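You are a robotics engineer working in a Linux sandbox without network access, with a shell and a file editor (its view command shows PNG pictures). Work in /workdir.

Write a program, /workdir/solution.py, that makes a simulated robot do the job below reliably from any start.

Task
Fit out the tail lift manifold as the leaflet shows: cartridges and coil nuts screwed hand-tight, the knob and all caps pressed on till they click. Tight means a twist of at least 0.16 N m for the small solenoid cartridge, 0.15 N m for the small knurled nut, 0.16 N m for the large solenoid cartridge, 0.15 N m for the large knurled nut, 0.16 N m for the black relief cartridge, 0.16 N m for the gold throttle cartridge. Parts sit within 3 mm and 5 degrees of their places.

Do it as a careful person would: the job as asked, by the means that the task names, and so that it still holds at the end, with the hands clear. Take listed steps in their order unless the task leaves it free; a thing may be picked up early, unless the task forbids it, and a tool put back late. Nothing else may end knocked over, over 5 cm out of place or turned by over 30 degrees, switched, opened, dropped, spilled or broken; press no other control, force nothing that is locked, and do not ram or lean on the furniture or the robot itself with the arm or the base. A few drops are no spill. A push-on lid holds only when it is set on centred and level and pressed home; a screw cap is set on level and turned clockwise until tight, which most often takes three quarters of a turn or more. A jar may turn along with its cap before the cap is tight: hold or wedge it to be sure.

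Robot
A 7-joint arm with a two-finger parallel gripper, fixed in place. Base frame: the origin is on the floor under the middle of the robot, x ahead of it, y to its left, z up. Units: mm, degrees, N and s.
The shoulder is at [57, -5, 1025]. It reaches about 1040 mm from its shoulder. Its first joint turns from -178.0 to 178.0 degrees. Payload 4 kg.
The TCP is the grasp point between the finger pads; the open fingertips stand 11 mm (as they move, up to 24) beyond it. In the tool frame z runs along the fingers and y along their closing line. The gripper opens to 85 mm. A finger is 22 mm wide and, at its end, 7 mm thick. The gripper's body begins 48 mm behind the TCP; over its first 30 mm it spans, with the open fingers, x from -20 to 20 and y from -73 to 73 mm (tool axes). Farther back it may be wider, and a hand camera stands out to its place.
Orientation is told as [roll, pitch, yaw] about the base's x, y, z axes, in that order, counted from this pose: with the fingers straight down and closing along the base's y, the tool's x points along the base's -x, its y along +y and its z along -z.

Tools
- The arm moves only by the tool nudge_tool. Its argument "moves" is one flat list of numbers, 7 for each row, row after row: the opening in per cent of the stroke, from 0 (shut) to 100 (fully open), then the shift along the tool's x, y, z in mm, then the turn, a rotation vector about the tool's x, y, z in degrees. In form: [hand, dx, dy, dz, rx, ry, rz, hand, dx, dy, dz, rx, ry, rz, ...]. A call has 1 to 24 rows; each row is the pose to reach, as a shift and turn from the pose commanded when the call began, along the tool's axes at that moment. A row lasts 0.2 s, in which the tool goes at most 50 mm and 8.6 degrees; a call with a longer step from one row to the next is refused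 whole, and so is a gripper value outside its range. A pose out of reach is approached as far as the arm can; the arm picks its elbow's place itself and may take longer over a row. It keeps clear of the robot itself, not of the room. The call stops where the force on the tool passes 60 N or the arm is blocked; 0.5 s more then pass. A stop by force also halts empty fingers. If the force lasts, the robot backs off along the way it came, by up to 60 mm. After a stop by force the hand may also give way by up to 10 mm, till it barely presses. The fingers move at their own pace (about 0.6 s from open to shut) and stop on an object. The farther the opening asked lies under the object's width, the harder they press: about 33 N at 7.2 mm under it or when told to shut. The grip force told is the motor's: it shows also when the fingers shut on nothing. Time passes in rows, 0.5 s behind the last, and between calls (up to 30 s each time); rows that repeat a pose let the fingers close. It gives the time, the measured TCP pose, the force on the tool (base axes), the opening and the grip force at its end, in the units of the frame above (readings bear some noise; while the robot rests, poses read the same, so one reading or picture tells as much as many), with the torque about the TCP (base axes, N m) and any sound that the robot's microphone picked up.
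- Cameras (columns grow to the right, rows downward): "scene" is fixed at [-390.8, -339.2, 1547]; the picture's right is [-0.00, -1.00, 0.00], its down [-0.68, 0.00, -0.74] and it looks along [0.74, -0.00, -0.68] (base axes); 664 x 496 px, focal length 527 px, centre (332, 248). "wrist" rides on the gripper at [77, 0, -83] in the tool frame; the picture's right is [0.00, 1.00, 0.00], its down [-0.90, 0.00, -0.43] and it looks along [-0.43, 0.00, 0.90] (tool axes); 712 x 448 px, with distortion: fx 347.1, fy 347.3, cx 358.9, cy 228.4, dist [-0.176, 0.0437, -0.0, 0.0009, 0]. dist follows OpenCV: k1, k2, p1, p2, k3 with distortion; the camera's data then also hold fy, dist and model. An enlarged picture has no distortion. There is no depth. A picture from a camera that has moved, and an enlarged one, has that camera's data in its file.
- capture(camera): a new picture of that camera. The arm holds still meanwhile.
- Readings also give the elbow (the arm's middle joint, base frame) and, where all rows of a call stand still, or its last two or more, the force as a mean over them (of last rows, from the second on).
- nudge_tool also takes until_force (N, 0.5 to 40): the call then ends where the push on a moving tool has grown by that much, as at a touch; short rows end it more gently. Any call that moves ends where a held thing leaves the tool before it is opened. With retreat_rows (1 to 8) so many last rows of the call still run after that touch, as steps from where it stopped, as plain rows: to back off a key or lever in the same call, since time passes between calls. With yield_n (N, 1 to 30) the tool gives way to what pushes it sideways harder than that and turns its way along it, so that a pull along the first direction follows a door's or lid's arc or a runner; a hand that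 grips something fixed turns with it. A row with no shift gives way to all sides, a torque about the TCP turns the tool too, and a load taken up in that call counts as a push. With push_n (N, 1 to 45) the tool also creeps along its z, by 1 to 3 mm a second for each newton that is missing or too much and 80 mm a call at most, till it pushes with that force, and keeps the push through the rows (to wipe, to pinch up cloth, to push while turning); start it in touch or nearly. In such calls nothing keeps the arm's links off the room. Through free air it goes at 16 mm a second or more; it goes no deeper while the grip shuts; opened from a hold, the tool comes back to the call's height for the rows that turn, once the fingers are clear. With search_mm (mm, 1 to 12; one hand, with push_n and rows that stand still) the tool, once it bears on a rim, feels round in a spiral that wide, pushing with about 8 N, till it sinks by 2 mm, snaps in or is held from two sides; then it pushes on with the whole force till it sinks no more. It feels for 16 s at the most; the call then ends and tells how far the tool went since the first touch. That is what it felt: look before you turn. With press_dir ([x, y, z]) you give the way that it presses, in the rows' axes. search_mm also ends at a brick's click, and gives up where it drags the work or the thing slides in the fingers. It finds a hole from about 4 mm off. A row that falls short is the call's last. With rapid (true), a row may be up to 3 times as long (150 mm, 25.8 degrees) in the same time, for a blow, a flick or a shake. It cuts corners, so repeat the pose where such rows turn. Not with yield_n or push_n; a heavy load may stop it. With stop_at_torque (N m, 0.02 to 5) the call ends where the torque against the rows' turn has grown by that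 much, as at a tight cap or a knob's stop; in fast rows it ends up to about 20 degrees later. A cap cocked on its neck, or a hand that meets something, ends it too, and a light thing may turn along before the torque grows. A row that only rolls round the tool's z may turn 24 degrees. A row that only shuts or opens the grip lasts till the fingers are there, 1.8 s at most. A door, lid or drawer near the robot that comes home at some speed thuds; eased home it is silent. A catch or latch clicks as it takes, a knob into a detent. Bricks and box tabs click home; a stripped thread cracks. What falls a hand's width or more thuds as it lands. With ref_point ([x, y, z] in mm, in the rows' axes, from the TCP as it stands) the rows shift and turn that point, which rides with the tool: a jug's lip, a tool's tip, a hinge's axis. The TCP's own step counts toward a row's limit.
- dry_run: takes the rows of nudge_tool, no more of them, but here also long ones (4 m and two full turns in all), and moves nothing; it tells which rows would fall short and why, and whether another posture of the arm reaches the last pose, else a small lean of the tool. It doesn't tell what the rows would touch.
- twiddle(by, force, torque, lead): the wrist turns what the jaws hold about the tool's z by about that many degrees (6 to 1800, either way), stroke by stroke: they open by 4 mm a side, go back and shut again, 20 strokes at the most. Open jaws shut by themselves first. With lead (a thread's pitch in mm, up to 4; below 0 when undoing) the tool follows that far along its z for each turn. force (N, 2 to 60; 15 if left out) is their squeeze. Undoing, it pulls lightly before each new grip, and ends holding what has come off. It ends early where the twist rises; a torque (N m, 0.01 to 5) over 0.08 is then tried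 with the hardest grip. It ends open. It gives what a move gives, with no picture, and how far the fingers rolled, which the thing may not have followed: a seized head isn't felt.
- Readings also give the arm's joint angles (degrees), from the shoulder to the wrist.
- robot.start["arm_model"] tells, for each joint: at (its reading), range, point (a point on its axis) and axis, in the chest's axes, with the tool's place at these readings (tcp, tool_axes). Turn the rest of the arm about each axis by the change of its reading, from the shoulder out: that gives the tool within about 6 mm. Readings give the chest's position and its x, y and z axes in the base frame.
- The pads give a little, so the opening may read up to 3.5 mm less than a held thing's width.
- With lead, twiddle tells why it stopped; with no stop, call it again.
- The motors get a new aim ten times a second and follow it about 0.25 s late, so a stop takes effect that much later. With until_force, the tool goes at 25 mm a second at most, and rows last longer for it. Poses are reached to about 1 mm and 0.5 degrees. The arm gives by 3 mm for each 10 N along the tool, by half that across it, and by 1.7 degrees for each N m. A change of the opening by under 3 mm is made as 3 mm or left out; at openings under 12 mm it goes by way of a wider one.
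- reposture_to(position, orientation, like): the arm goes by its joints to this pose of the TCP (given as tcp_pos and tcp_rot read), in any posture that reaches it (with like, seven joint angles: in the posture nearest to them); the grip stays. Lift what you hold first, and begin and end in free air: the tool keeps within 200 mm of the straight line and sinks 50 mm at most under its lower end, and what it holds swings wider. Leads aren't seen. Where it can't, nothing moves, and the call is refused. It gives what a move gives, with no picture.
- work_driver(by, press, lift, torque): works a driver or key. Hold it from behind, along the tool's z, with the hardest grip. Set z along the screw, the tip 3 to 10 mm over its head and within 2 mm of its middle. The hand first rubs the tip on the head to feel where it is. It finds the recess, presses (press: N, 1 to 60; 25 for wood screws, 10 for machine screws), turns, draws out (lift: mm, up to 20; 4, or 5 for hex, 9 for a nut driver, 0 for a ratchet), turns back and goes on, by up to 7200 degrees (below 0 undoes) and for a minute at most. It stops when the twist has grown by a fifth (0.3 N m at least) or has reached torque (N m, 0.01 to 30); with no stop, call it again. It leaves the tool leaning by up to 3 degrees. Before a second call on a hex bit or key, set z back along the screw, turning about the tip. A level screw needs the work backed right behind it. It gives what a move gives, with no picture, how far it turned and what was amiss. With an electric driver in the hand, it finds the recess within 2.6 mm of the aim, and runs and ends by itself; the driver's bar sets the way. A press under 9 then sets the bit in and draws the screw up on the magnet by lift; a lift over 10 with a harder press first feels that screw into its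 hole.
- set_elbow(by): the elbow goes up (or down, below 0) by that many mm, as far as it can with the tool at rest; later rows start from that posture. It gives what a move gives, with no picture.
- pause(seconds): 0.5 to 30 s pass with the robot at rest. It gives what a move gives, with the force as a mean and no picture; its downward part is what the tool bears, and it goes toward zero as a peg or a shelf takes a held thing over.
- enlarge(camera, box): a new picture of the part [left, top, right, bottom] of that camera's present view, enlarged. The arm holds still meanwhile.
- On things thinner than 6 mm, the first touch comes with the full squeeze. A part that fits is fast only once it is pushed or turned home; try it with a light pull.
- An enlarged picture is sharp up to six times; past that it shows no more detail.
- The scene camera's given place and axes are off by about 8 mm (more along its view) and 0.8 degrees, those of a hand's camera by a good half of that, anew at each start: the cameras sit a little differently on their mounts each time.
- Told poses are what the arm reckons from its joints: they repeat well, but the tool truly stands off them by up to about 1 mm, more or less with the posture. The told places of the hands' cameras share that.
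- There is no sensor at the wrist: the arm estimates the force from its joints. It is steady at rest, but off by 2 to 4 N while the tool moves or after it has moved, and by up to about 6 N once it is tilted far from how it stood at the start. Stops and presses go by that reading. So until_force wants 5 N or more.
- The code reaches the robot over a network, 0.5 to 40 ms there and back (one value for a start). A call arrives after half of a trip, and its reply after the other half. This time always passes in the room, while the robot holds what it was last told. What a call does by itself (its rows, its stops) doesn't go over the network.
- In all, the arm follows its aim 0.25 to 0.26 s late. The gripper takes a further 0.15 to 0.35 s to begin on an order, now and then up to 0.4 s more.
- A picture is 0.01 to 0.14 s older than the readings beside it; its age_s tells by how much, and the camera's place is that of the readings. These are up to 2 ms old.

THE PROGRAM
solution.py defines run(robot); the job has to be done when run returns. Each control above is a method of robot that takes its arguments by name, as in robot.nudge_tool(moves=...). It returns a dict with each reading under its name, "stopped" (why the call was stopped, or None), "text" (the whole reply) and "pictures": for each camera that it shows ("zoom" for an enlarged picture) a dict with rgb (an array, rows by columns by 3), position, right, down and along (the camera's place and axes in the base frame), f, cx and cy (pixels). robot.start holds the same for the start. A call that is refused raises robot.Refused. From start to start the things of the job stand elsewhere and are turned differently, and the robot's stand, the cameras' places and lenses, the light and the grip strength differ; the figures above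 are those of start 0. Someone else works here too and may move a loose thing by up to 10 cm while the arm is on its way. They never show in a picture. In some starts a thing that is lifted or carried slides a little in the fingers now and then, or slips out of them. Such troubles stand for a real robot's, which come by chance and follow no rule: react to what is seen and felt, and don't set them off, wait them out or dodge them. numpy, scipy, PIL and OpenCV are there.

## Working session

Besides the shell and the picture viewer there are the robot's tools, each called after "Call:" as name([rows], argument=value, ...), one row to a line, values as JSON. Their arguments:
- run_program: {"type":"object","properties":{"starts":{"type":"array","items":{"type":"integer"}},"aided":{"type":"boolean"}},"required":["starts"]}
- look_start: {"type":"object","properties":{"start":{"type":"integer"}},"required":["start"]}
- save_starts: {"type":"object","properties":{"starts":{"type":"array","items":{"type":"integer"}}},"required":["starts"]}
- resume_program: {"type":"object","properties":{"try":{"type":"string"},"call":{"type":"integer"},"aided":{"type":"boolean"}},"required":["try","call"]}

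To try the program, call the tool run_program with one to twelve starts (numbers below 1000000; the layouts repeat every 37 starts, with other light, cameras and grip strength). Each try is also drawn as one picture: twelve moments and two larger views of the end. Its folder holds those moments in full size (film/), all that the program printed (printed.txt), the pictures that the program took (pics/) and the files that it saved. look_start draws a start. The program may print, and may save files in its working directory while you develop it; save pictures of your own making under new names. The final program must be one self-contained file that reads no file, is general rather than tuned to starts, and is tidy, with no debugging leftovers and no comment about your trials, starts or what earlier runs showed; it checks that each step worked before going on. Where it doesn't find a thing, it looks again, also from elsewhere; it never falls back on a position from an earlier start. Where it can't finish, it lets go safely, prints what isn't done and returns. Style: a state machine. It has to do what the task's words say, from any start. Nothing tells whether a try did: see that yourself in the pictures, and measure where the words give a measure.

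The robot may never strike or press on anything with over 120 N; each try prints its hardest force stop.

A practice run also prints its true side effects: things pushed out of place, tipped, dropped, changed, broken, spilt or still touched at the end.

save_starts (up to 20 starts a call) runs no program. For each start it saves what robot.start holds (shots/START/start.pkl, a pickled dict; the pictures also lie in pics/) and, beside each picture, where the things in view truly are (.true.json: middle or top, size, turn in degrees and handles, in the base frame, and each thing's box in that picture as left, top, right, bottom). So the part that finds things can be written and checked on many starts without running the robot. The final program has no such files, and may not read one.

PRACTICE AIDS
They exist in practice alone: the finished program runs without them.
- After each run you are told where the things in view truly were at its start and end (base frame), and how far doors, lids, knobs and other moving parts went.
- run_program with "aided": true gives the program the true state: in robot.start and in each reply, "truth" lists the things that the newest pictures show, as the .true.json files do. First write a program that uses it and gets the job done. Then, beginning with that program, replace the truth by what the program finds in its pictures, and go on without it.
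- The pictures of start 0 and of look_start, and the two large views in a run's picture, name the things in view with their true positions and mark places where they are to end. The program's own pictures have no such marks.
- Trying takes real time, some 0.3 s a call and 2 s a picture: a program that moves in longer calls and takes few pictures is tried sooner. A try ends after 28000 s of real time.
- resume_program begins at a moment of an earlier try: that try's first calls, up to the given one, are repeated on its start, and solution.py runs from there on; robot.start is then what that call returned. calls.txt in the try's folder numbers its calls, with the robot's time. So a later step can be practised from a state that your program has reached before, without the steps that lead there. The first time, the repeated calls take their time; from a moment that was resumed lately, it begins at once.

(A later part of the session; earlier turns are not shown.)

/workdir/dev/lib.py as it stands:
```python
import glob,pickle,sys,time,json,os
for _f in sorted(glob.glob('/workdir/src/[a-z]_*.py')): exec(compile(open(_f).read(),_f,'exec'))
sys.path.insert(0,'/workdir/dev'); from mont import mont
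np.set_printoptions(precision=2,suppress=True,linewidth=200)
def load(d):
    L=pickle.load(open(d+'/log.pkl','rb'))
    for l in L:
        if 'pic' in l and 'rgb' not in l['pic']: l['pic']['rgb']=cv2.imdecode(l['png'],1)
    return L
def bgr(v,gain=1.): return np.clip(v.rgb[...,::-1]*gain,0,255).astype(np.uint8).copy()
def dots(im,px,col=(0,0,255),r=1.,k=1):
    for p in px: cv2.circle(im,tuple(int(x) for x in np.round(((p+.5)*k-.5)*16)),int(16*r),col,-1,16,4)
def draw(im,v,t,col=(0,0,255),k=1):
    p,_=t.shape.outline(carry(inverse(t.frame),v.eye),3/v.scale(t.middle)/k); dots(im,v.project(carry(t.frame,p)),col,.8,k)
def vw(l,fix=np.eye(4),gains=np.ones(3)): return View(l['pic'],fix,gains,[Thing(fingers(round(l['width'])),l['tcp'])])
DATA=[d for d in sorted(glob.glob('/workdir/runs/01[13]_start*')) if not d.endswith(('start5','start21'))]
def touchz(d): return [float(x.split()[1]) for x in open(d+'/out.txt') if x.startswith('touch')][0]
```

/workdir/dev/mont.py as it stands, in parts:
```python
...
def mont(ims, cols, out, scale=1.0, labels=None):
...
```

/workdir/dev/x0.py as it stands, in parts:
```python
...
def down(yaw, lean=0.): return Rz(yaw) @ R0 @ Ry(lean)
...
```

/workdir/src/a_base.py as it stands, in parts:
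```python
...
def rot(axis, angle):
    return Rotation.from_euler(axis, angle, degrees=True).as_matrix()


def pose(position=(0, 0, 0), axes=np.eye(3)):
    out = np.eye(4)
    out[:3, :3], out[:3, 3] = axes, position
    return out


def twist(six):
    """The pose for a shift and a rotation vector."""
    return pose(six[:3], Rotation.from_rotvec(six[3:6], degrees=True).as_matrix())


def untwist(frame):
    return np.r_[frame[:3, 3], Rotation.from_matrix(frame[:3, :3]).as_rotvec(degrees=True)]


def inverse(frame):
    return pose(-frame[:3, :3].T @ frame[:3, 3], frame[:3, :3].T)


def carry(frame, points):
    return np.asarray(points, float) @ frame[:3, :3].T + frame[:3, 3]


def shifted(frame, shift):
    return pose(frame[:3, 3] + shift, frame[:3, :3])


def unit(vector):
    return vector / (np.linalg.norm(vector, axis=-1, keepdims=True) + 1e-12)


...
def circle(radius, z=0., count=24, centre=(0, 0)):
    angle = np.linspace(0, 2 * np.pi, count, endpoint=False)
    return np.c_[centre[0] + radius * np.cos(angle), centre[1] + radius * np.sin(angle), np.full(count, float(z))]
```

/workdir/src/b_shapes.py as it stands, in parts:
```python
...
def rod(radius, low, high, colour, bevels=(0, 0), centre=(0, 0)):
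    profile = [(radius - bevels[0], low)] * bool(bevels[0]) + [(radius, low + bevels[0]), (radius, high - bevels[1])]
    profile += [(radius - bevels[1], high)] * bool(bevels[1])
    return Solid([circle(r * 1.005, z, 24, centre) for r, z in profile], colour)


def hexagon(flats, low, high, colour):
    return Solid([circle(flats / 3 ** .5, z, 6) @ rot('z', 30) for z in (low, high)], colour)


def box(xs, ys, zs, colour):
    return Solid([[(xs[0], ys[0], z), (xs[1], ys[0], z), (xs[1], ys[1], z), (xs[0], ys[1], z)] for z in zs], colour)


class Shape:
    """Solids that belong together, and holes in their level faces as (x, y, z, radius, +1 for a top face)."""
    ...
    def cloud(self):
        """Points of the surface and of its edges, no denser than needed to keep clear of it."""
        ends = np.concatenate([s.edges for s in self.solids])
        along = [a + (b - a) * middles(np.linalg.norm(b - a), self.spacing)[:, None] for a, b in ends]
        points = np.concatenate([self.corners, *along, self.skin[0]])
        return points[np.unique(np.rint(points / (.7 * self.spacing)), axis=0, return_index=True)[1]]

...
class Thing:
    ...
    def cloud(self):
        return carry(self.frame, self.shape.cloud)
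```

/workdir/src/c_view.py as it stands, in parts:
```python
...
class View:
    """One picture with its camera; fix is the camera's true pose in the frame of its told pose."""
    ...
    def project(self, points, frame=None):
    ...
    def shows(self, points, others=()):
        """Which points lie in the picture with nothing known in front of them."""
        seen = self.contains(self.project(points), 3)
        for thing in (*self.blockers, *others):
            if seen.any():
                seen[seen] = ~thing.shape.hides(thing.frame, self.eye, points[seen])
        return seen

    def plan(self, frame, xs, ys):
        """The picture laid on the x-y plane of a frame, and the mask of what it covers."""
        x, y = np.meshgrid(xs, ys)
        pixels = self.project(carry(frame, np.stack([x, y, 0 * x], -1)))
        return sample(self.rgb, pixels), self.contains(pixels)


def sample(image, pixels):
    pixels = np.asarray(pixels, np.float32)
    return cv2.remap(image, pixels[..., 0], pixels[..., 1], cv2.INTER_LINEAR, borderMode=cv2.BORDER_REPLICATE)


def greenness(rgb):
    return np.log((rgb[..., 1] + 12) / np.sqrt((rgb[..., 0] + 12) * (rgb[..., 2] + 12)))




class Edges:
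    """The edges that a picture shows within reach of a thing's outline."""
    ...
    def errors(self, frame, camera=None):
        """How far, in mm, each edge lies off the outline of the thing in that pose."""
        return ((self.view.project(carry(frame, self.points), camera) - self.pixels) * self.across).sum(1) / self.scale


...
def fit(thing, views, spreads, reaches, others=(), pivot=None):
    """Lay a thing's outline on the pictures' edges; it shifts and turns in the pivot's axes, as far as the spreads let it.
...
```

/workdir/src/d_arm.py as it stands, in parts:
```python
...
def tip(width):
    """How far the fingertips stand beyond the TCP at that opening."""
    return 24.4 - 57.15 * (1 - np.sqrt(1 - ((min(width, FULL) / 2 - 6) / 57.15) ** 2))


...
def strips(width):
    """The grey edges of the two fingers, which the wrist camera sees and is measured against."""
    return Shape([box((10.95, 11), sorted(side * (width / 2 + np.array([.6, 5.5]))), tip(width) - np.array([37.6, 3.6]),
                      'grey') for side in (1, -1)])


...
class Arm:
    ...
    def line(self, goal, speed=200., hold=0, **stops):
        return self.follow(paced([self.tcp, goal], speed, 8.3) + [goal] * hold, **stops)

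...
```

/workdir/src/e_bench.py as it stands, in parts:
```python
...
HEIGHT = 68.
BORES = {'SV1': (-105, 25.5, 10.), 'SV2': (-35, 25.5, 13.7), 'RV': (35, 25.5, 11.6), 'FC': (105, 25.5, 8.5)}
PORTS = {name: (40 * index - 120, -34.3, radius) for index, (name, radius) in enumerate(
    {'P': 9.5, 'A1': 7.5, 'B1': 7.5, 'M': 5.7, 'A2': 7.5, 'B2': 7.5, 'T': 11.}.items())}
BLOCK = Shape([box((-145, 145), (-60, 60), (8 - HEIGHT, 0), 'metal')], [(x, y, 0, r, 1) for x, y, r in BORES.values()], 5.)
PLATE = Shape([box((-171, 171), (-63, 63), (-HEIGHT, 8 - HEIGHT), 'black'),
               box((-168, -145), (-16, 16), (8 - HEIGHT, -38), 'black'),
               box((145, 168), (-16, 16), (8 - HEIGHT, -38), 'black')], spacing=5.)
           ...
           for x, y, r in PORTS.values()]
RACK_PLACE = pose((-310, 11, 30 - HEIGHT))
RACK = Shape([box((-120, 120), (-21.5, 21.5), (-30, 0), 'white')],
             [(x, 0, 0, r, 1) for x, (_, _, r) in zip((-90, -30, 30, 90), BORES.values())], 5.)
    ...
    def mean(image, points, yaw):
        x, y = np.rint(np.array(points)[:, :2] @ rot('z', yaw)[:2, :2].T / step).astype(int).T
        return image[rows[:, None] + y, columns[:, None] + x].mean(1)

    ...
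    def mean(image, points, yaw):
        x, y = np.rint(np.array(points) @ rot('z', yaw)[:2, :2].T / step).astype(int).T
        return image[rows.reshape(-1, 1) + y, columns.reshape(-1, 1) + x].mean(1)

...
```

```bash
cd /workdir; python - <<'E'
s=open('src/e_bench.py').read()
s=s.replace("RACK_PLACE = pose((-310, 11, 30 - HEIGHT))","RACK_PLACE = pose((-310, 10.5, 29 - HEIGHT))").replace("(-30, 0), 'white')","(-29, 0), 'white')")
open('src/e_bench.py','w').write(s)
s=open('src/d_arm.py').read()
s=s.replace("np.array([.6, 5.5]))), tip(width) - np.array([37.6, 3.6])","np.array([1.05, 5.95]))), tip(width) - np.array([37.2, 3.2])")
open('src/d_arm.py','w').write(s)
E
cat > tmp/q.py <<'E'
exec(open('dev/lib.py').read())
ims=[]
for d in DATA:
    L=load(d); fix,M=pickle.load(open(d+'/cal.pkl','rb')); V=[vw(l,fix) for l in L if l['tag']=='survey']
    px=np.concatenate([v.rgb[::4,::4].reshape(-1,3) for v in V]); g=px[(greenness(px)>.1)&(px[:,1]>60)]
    lc=lambda c:np.log((c[...,[0,2]]+0)/c[...,1:2])
    pts=carry(M@RACK_PLACE,[(x,y,0) for x in range(-110,111,5) for y in (-17,17)])
    w=np.concatenate([sample(v.rgb,v.project(pts)[None])[0] for v in V[:2]]); w=w[w.max(1)<250]
    print(d[-7:],np.median(g,0),np.median(lc(g),0),np.percentile(greenness(g),[5,50,95]),'white',np.median(w,0) if len(w) else 0,np.median(lc(w),0)-np.median(lc(g),0),[int(np.median(v.rgb[...,1][greenness(v.rgb)>.1])) for v in V])
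    gains=np.array([110,150,125])/np.median(g,0)
    xs=np.arange(-600,520,1.4); ys=np.arange(260,-290,-1.4)
    P=[v.plan(M@pose((0,0,-58)),xs,ys) for v in V]; X,Y=np.meshgrid(xs,ys); W=carry(M,np.stack([X,Y,0*X-58],-1))
    dist=np.array([np.linalg.norm(W-v.eye,axis=2)+1e4*~v.shows(W.reshape(-1,3)).reshape(X.shape) for v in V]); k=dist.argmin(0)
    im=np.take_along_axis(np.array([p[0] for p in P]),k[None,...,None],0)[0]*gains
    ims.append(np.clip(im[...,::-1],0,255).astype(np.uint8))
mont(ims[3:],2,'tmp/a.png',1,[d[-7:] for d in DATA[3:]])
E
python tmp/q.py
```

```text
_start0 [115. 148. 134.] [-0.26 -0.1 ] [0.13 0.16 0.19] white [216.39 213.87 210.27] [0.27 0.08] [143, 152, 137, 158, 152]
_start1 [135. 165. 142.] [-0.2  -0.15] [0.13 0.16 0.19] white [225.4  214.89 199.3 ] [0.25 0.08] [163, 185, 163, 152, 180]
_start2 [147. 179. 149.] [-0.2  -0.19] [0.15 0.18 0.21] white [191.16 180.56 162.19] [0.26 0.08] [168, 173, 189, 189, 182]
start10 [106. 125.  98.] [-0.16 -0.24] [0.15 0.18 0.2 ] white [205.41 188.22 165.09] [0.25 0.11] [124, 123, 124, 126, 123]
start13 [103. 132. 113.] [-0.25 -0.15] [0.15 0.18 0.21] white [195.76 190.23 179.64] [0.28 0.1 ] [128, 131, 134, 134, 131]
start17 [ 97. 119. 102.] [-0.21 -0.16] [0.13 0.17 0.19] white [189.89 177.34 166.15] [0.28 0.1 ] [112, 124, 120, 119, 121]
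start26 [106. 135. 115.] [-0.25 -0.16] [0.15 0.19 0.21] white [218.26 214.86 199.72] [0.27 0.09] [140, 141, 132, 129, 137]
start29 [104. 124.  97.] [-0.18 -0.25] [0.15 0.19 0.22] white [208.82 190.48 165.57] [0.27 0.11] [123, 118, 129, 119, 142]
_start3 [102. 130. 106.] [-0.24 -0.2 ] [0.16 0.2  0.22] white [203.53 194.38 176.59] [0.28 0.1 ] [122, 135, 131, 130, 131]
start33 [102. 129. 108.] [-0.23 -0.17] [0.14 0.18 0.2 ] white [212.99 202.64 187.7 ] [0.27 0.09] [132, 132, 129, 128, 126]
_start8 [107. 134. 109.] [-0.23 -0.21] [0.16 0.2  0.22] white [213.86 204.45 183.  ] [0.27 0.1 ] [133, 133, 142, 128, 139]/workdir/tmp/q.py:6: RuntimeWarning: divide by zero encountered in log
  lc=lambda c:np.log((c[...,[0,2]]+0)/c[...,1:2])
```

View /workdir/tmp/a.png

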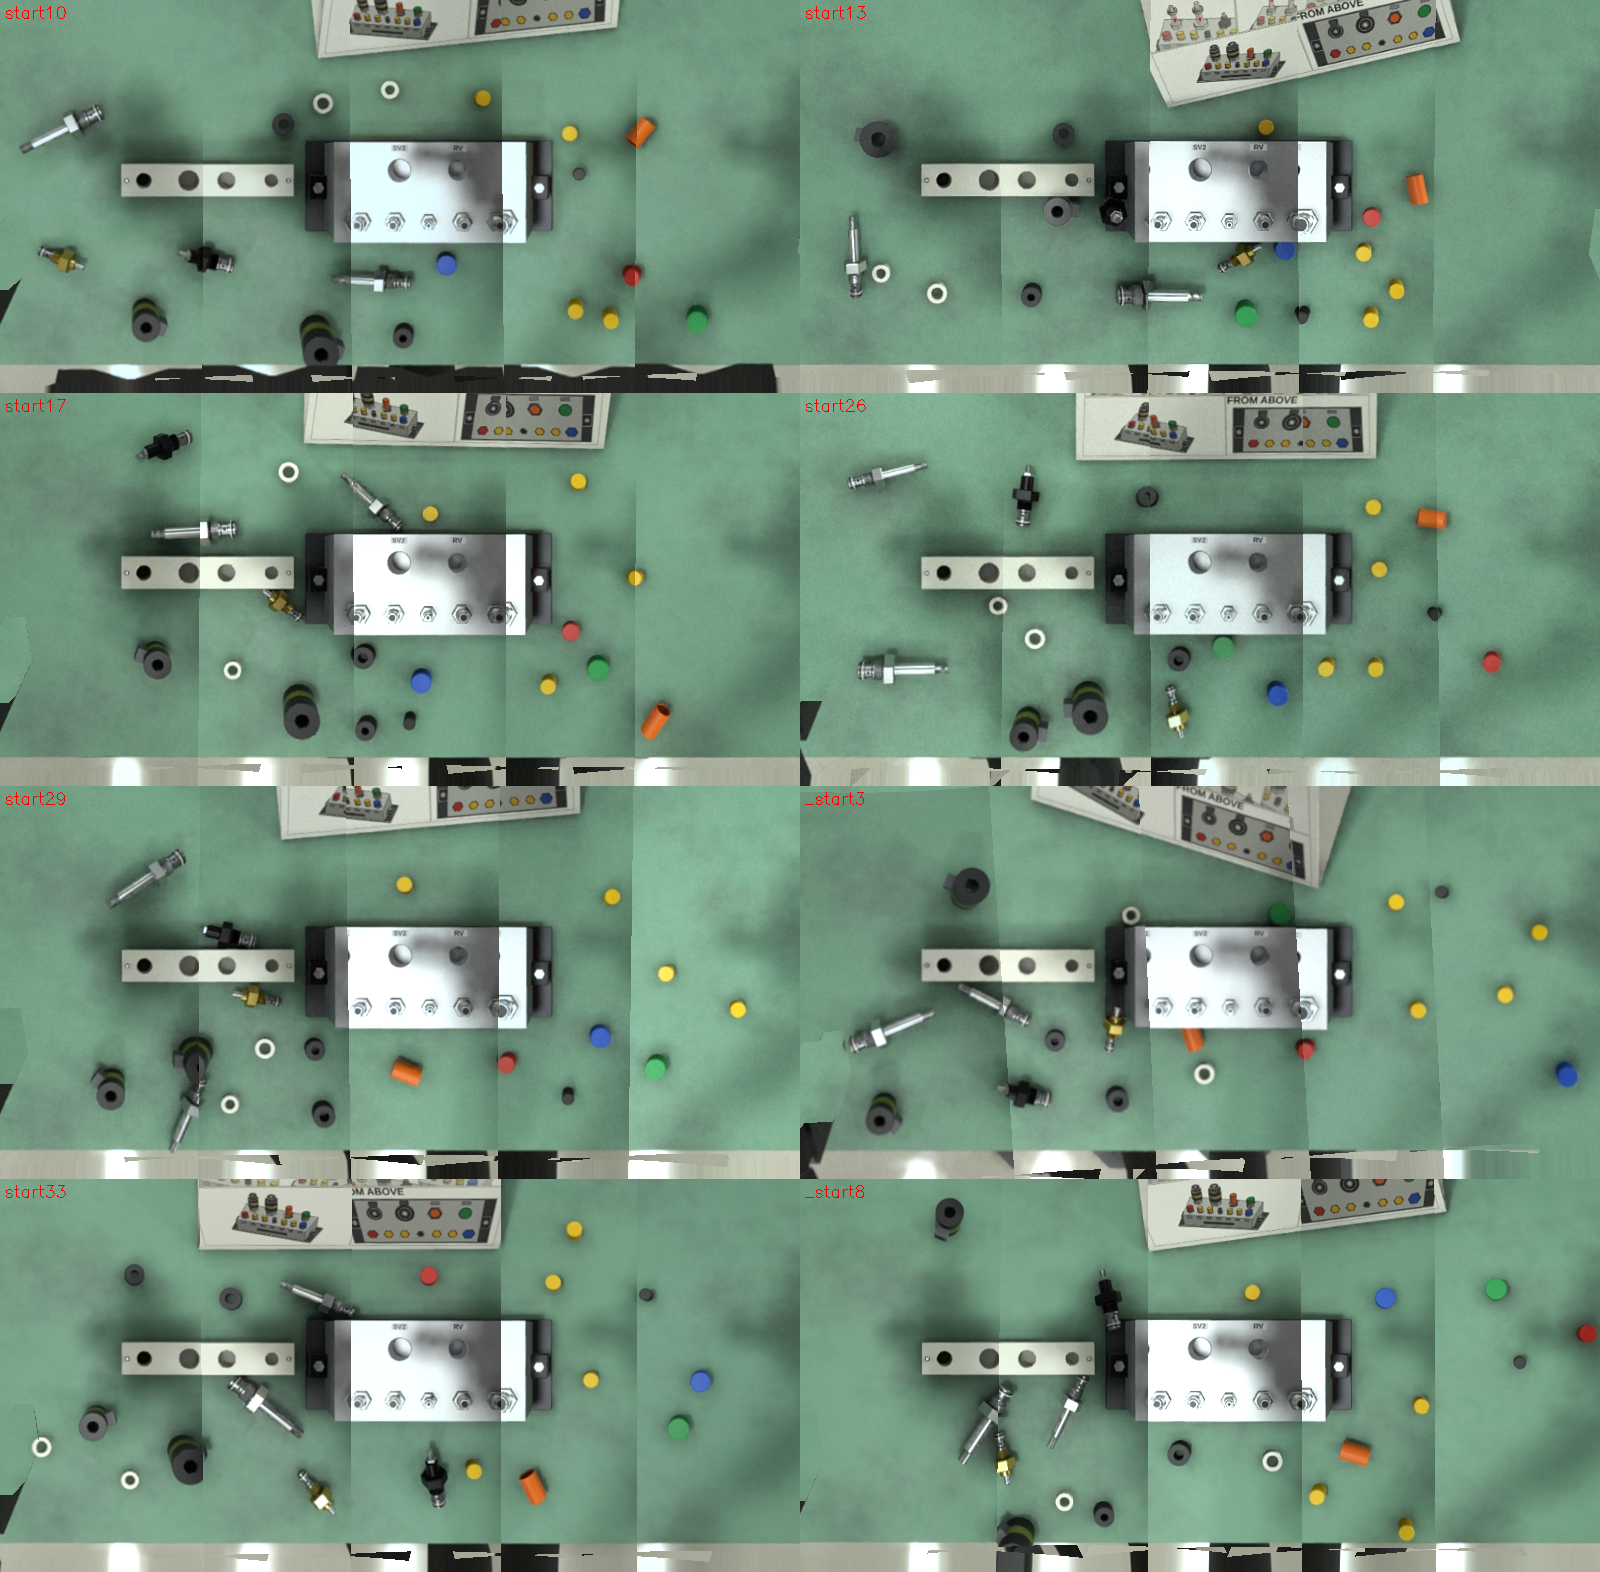

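```bash
cd /workdir; cat > src/f_parts.py <<'E'

# ---------------------------------------------------------------- the parts and the leaflet's steps

@dataclass(eq=False)
class Kind:
    """A sort of part.  Its bands, each (low, high, width, whether six-sided), are where the fingers may take it."""
    name: str
    family: str
    shape: Shape
    bands: list
    lying: tuple

    @property
    def length(self):
        return self.shape.corners[:, 2].max()

    @property
    def girth(self):
        return np.hypot(*self.shape.corners[:, :2].T).max()

    def resting(self, x, y, level, tilt, turn):
        """The part with its middle over a place of a level surface: upright, lying or upside down."""
        slope, height = self.lying if tilt == 90 else (tilt, self.length / 2)
        return Thing(self.shape, pose((x, y, level + height), rot('z', turn) @ rot('y', slope))
                     @ pose((0, 0, -self.length / 2)), self)


def cap(name, family, colour, width, height):
    shape = Shape([rod(width / 2, 0, height, colour, (0, 1))], [(0, 0, 0, width / 2 - 2.5, -1)], 3.)
    return Kind(name, family, shape, [(0, height, width, False)], (90, width / 2))


def ring(name, family, colour, width, height, bore):
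    holes = [(0, 0, height, bore / 2, 1), (0, 0, 0, bore / 2, -1)]
    shape = Shape([rod(width / 2, 0, height, colour, (.7, .7))], holes, 3.)
    return Kind(name, family, shape, [(0, height, width, False)], (90, width / 2))


def coil(name, width, height, bore):
    plug = box((-9, 9), (width / 2 - 3, width / 2 + 11), (height - 24, height - 8), 'coil')
    holes = [(0, 0, height, bore / 2, 1), (0, 0, 0, bore / 2, -1)]
    shape = Shape([rod(width / 2, 0, height, 'coil', (.7, .7)), plug], holes)
    return Kind(name, 'coil', shape, [(0, height, width, False)], (90, width / 2))


def cartridge(name, colour, nose, flats, above, lying):
    solids = [rod(nose, 0, 22, 'steel', (1, 0)), rod(nose + 1.4, 22, 36, colour), hexagon(flats, 36, 50, colour)]
    bands, low = [(0, 22, 2 * nose, False), (22, 36, 2 * nose + 2.8, False), (36, 50, flats, True)], 50
    for radius, high, paint in above:
        solids.append(rod(radius, low, high, paint))
        bands += [(low, high, 2 * radius, False)] * (high - low > 15 and radius > 6)
        low = high
    return Kind(name, 'cartridge', Shape(solids, spacing=3.), bands, lying)


RED = cap('red port cap', 'cap', 'red', 24, 17)
YELLOW = cap('yellow port cap', 'cap', 'yellow', 21, 17)
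BLACK = cap('black port cap', 'cap', 'black', 17, 17)
BLUE = cap('blue port cap', 'cap', 'blue', 27.5, 17)
TAMPER = cap('orange tamper cap', 'cap', 'orange', 24, 39)
KNOB = cap('green throttle knob', 'cap', 'green', 29.5, 18)
SMALL_SPACER = ring('small coil spacer', 'spacer', 'white', 25, 9, 13.6)
LARGE_SPACER = ring('large coil spacer', 'spacer', 'white', 28, 9, 16.6)
SMALL_NUT = ring('small knurled nut', 'nut', 'black', 27, 15, 11)
LARGE_NUT = ring('large knurled nut', 'nut', 'black', 30, 15, 14)
SMALL_COIL = coil('small valve coil', 37, 40, 15)
LARGE_COIL = coil('large valve coil', 46, 50, 18)
THROTTLE = cartridge('gold throttle cartridge', 'gold', 6.6, 27, [(8, 57, 'gold'), (4, 70, 'steel')], (79, 13.3))
RELIEF = cartridge('black relief cartridge', 'black', 9.6, 32, [(9, 68, 'black'), (6.8, 73, 'steel'), (4, 84, 'steel')],
                   (80, 17.))
SMALL_VALVE = cartridge('small solenoid cartridge', 'steel', 8.1, 27, [(6.4, 95, 'steel'), (5, 112, 'steel')], (90, 13.5))
LARGE_VALVE = cartridge('large solenoid cartridge', 'steel', 11.7, 36, [(7.9, 105, 'steel'), (6.4, 122, 'steel')], (90, 18.))


@dataclass(eq=False)
class Step:
    """A part and its place; the heights are those of its lower end over the block as it meets the place and when home."""
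    kind: Kind
    place: str
    meets: float
    home: float

    @property
    def spot(self):
        return np.array({**PORTS, **BORES}[self.place][:2])

    def __str__(self):
        return f'{self.kind.name} at {self.place}'


STEPS = [*(Step(kind, port, 22.3, 8) for kind, port in zip((RED, YELLOW, YELLOW, BLACK, YELLOW, YELLOW, BLUE), PORTS)),
         Step(THROTTLE, 'FC', 0, -36), Step(RELIEF, 'RV', 0, -36),
         Step(SMALL_VALVE, 'SV1', 0, -36), Step(LARGE_VALVE, 'SV2', 0, -36),
         Step(SMALL_SPACER, 'SV1', 76, 14), Step(LARGE_SPACER, 'SV2', 86, 14),
         Step(SMALL_COIL, 'SV1', 76, 23), Step(LARGE_COIL, 'SV2', 86, 23),
         Step(SMALL_NUT, 'SV1', 76, 63), Step(LARGE_NUT, 'SV2', 86, 73),
         Step(TAMPER, 'RV', 48, 14.5), Step(KNOB, 'FC', 34, 21)]
KINDS = list(dict.fromkeys(step.kind for step in STEPS))
E
cat >> dev/lib.py <<'E'
BYNAME={k.name:k for k in KINDS}
def true_thing(t):
    k=BYNAME[t['name']]; R=rot('z',t['yaw'])@rot('x',t['tilt']); c=np.array(t['centre'],float)
    if t['tilt']>30: R=rot('z',t['yaw']-90)@rot('y',t['tilt'])
    return Thing(k.shape,pose(c-R@k.shape.middle,R),k)
def truths(L):
    out=[]
    for l in L:
        for t in l['truth'] or []:
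            if t['name'] in BYNAME and not any(o['name']==t['name'] and o['centre']==t['centre'] for o in out): out.append(t)
    return out
E
cat > tmp/q.py <<'E'
exec(open('dev/lib.py').read())
c=np.load('tmp/cal0.npy'); ims=[]
T0=json.load(open(glob.glob('shots/0/pics/*scene*.true.json')[0]))['things']
for run,ids in (('007',range(7)),('004',(12,13,17,19,23,24,26,27))):
  L=load(f'runs/{run}_start0')
  for i in ids:
    l=L[i]; v=View(l['pic'],twist(c)); ts=[true_thing(t) for t in T0 if t['name']==l['tag']]
    t=min(ts,key=lambda t:np.linalg.norm(v.project(t.middle)-v.size/2)); t0=time.time()
    T,q=fit(t,[v],(3,3,2,.5,.5,3),(4,2,1,.5)); print(l['tag'],untwist(inverse(pose(t.middle))@T.frame@inverse(t.frame)@pose(t.middle)),round(q,2),round(time.time()-t0,2))
    im=(255*(bgr(v)/255)**.7).astype(np.uint8); draw(im,v,T); ims.append(im[:,90:622])
mont(ims,5,'tmp/a.png',.7)
E
python tmp/q.py
```

```text
gold throttle cartridge [-0.6  -0.37 -2.46 -0.08 -0.52 -0.07] 0.88 0.08
small solenoid cartridge [-0.23 -0.35 -0.45 -0.05 -0.18  0.2 ] 0.67 0.08
black relief cartridge [-0.43 -0.98 -1.49  0.05  0.05 -0.2 ] 0.83 0.08
large solenoid cartridge [-1.3  -1.26 -1.86  0.22  0.14  3.23] 0.51 0.06
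orange tamper cap [-0.  0.  0.  0.  0.  0.] 0.0 0.03
small valve coil [-0.15 -1.63  2.25  0.48 -0.19 -3.49] 0.76 0.05
large valve coil [-0.69 -1.02  2.14  0.61 -0.24  1.91] 0.87 0.05
small coil spacer [-0.98 -0.53  2.58 -0.22 -0.89 -0.62] 1.0 0.05
small valve coil [ 0.57 -1.05 -1.35 -0.13  0.12 -0.15] 0.91 0.05
small knurled nut [-0.34  0.08  6.87  0.08  0.    0.04] 1.0 0.05
large knurled nut [-0.73  0.11  8.36 -0.21  0.46  0.17] 0.91 0.05
green throttle knob [-2.23  1.66  7.39  0.12 -0.35  1.08] 1.0 0.05
red port cap [-1.08 -0.8   3.98  0.01 -0.01 -0.01] 1.0 0.04
yellow port cap [-0.48  0.22  5.06  0.27 -0.33  0.29] 1.0 0.04
black port cap [-0.69  0.75 -3.75 -0.02  0.    0.2 ] 0.96 0.04
```

View /workdir/tmp/a.png

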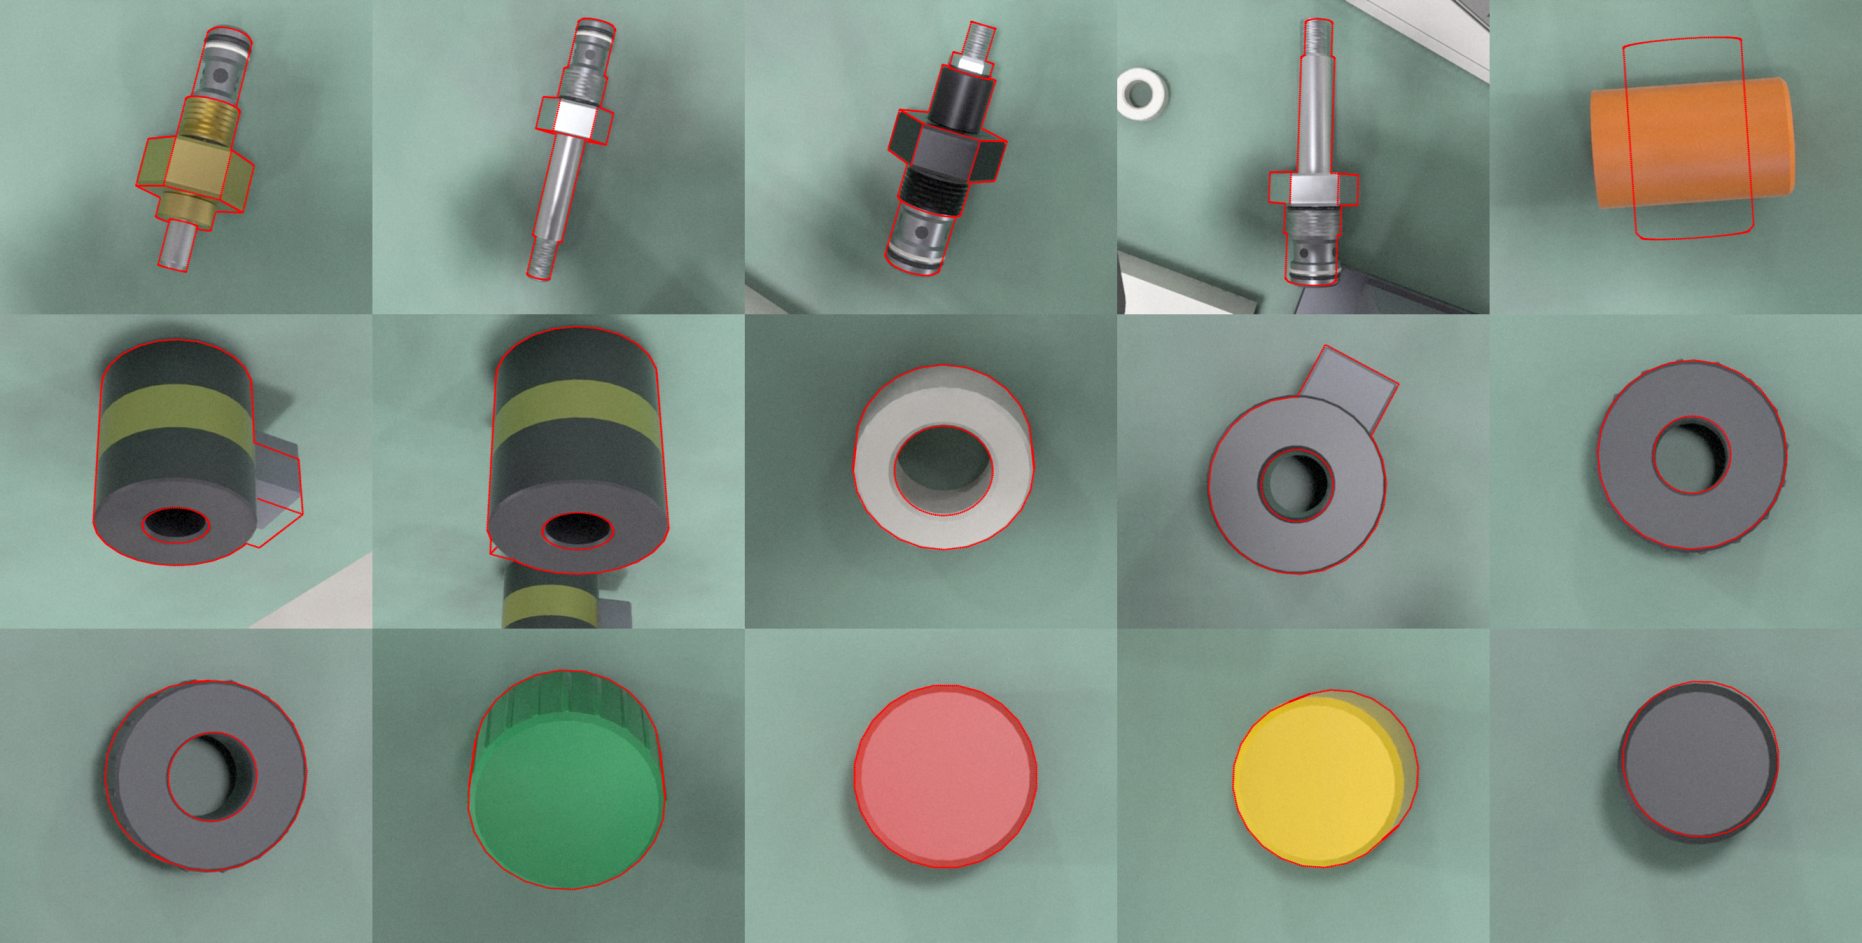

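```bash
cd /workdir; python - <<'E'
s=open('dev/lib.py').read()
s=s.replace("    if t['tilt']>30:","    if k is TAMPER and t['tilt']>30: R=rot('z',t['yaw'])@rot('y',t['tilt'])\n    elif t['tilt']>30:")
open('dev/lib.py','w').write(s)
s=open('src/f_parts.py').read()
s=s.replace("(height - 24, height - 8)","(height / 2 - 8, height / 2 + 8)")
open('src/f_parts.py','w').write(s)
E
cat > tmp/q.py <<'E'
exec(open('dev/lib.py').read())
from collections import defaultdict
S=defaultdict(list); COL=defaultdict(list); POSES={}
for d in DATA:
    L=load(d); fix,M=pickle.load(open(d+'/cal.pkl','rb')); V=[vw(l,fix) for l in L if l['tag'] in('survey','cal')]
    px=np.concatenate([v.rgb[::4,::4].reshape(-1,3) for v in V[:5]]); g=np.median(px[(greenness(px)>.1)&(px[:,1]>60)],0); gains=np.array([110,150,125])/g
    TT=truths(L) or json.load(open(glob.glob(f"shots/{d.split('start')[1]}/pics/*scene*.true.json")[0]))['things']
    if d.endswith('3'): print(d,[ (t['name'],t['size'],t['yaw'],t['tilt']) for t in TT if 'blue' in t['name'] or 'orange' in t['name']])
    fx=[Thing(BLOCK,M),Thing(RACK,M@RACK_PLACE)]
    for t in TT:
        t0=true_thing(t); vs=[v for v in V if v.shows(t0.cloud[::7],fx).mean()>.9]
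        if not vs: continue
        T,q=fit(t0,vs,(2,2,.5,.3,.3,3),(3,1.5,1),fx)
        k=T.kind
        if k.family!='cartridge' and q>.6 and len(vs)>2:
            E=[Edges(v,T,1,fx) for v in vs]; R=lambda x:np.concatenate([e.errors(shifted(T.frame,np.r_[x[:2],0])@np.diag([1+x[2],1+x[2],1+x[3],1])) for e in E])
            x=least_squares(R,np.zeros(4),loss='cauchy',f_scale=.2).x; S[k.name].append((k.bands[0][2]*(1+x[2]),k.length*(1+x[3]),q))
        for v in vs:
            p,n,c=k.shape.skin; w=carry(T.frame,p); e=carry(inverse(T.frame),v.eye); ok=((unit(n)*unit(e-p)).sum(1)>.45)&v.shows(w,fx+[T])
            if k.shape.holes and k.family!='cap': ok&=np.hypot(p[:,0],p[:,1])>k.shape.holes[0][3]+1.5
            if not ok.any(): continue
            rgb=sample(v.rgb,v.project(w[ok])[None])[0]*gains; lv=np.median((v.rgb*gains)[::6,::6,1][greenness(v.rgb[::6,::6]*gains)>.12])/150
            for cc in set(c[ok]): COL[cc].append(rgb[c[ok]==cc]/lv)
            ring=carry(pose(T.middle*[1,1,0]+[0,0,740]),circle(k.shape.radius*1.6+3,0,30)); ring=ring[v.shows(ring,fx+[T,Thing(PLATE,M)])]
            if len(ring): COL['bench'].append(sample(v.rgb,v.project(ring)[None])[0]*gains/lv)
for k,v in S.items(): print(k,len(v),np.median(v,0),np.std(v,0))
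COL={k:np.concatenate(v) for k,v in COL.items()}; pickle.dump(COL,open('tmp/col.pkl','wb'))
im=np.full((700,1500,3),255,np.uint8); cols=dict(bench=(120,160,120),red=(0,0,255),yellow=(0,210,230),blue=(255,0,0),orange=(0,120,255),green=(0,160,0),gold=(20,110,140),steel=(200,120,200),white=(230,230,0),black=(0,0,0),coil=(120,120,120))
for k in cols:
    c=COL[k]; c=c[np.random.permutation(len(c))[:2500]]; lg=np.log(c+15); a=lg[:,0]-lg[:,1]; b=lg[:,2]-lg[:,1]; l=lg.max(1)-np.log(165)
    print(k,np.percentile(a,[5,50,95]),np.percentile(b,[5,50,95]),np.percentile(l,[5,50,95]))
    for x,y in zip(a,b): cv2.circle(im,(int(350+x*250),int(250-y*250)),1,cols[k],-1)
    if k in('bench','steel','white','black','coil','green'):
        for x,y in zip(-(a+b)/2,l): cv2.circle(im,(int(950+x*700),int(200-y*220)),1,cols[k],-1)
cv2.line(im,(350,0),(350,700),0);cv2.line(im,(0,250),(750,250),0);cv2.line(im,(950,0),(950,700),0);cv2.line(im,(800,200),(1500,200),0); cv2.imwrite('tmp/a.png',im)
E
python tmp/q.py
```

```text
/workdir/runs/013_start13 [('orange tamper cap', [24.0, 24.0, 39.0], -33.0, 90)]
/workdir/runs/013_start3 [('orange tamper cap', [24.0, 24.0, 39.0], -27.0, 90)]
/workdir/runs/013_start33 [('orange tamper cap', [24.0, 24.0, 39.0], 161.0, 90)]
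small coil spacer 9 [24.87  8.95  0.87] [0.18 0.28 0.05]
large coil spacer 10 [27.98  9.    0.9 ] [0.07 0.14 0.03]
large valve coil 9 [45.41 50.19  0.83] [0.19 0.21 0.03]
small knurled nut 11 [28.05 14.74  0.87] [0.13 0.09 0.06]
large knurled nut 10 [30.97 14.83  0.85] [0.15 0.19 0.05]
orange tamper cap 10 [23.67 38.69  0.87] [0.08 0.18 0.04]
green throttle knob 11 [29.64 17.83  0.99] [0.17 0.15 0.07]
red port cap 9 [23.57 17.12  0.97] [0.12 0.11 0.03]
yellow port cap 25 [20.51 17.13  0.94] [0.17 0.18 0.04]
black port cap 11 [16.64 16.99  1.  ] [0.12 0.13 0.01]
small valve coil 5 [36.5  40.1   0.78] [0.1  0.13 0.03]
bench [-0.31 -0.27 -0.2 ] [-0.19 -0.16 -0.13] [-0.36 -0.03  0.09]
red [0.38 0.86 1.1 ] [-0.24 -0.15 -0.08] [-0.9  -0.05  0.24]
yellow [-0.01  0.12  0.17] [-1.62 -1.16 -0.65] [-0.64  0.21  0.42]Traceback (most recent call last):
  File "/workdir/tmp/q.py", line 30, in <module>
    c=COL[k]; c=c[np.random.permutation(len(c))[:2500]]; lg=np.log(c+15); a=lg[:,0]-lg[:,1]; b=lg[:,2]-lg[:,1]; l=lg.max(1)-np.log(165)
      ~~~^^^
KeyError: 'blue'
```

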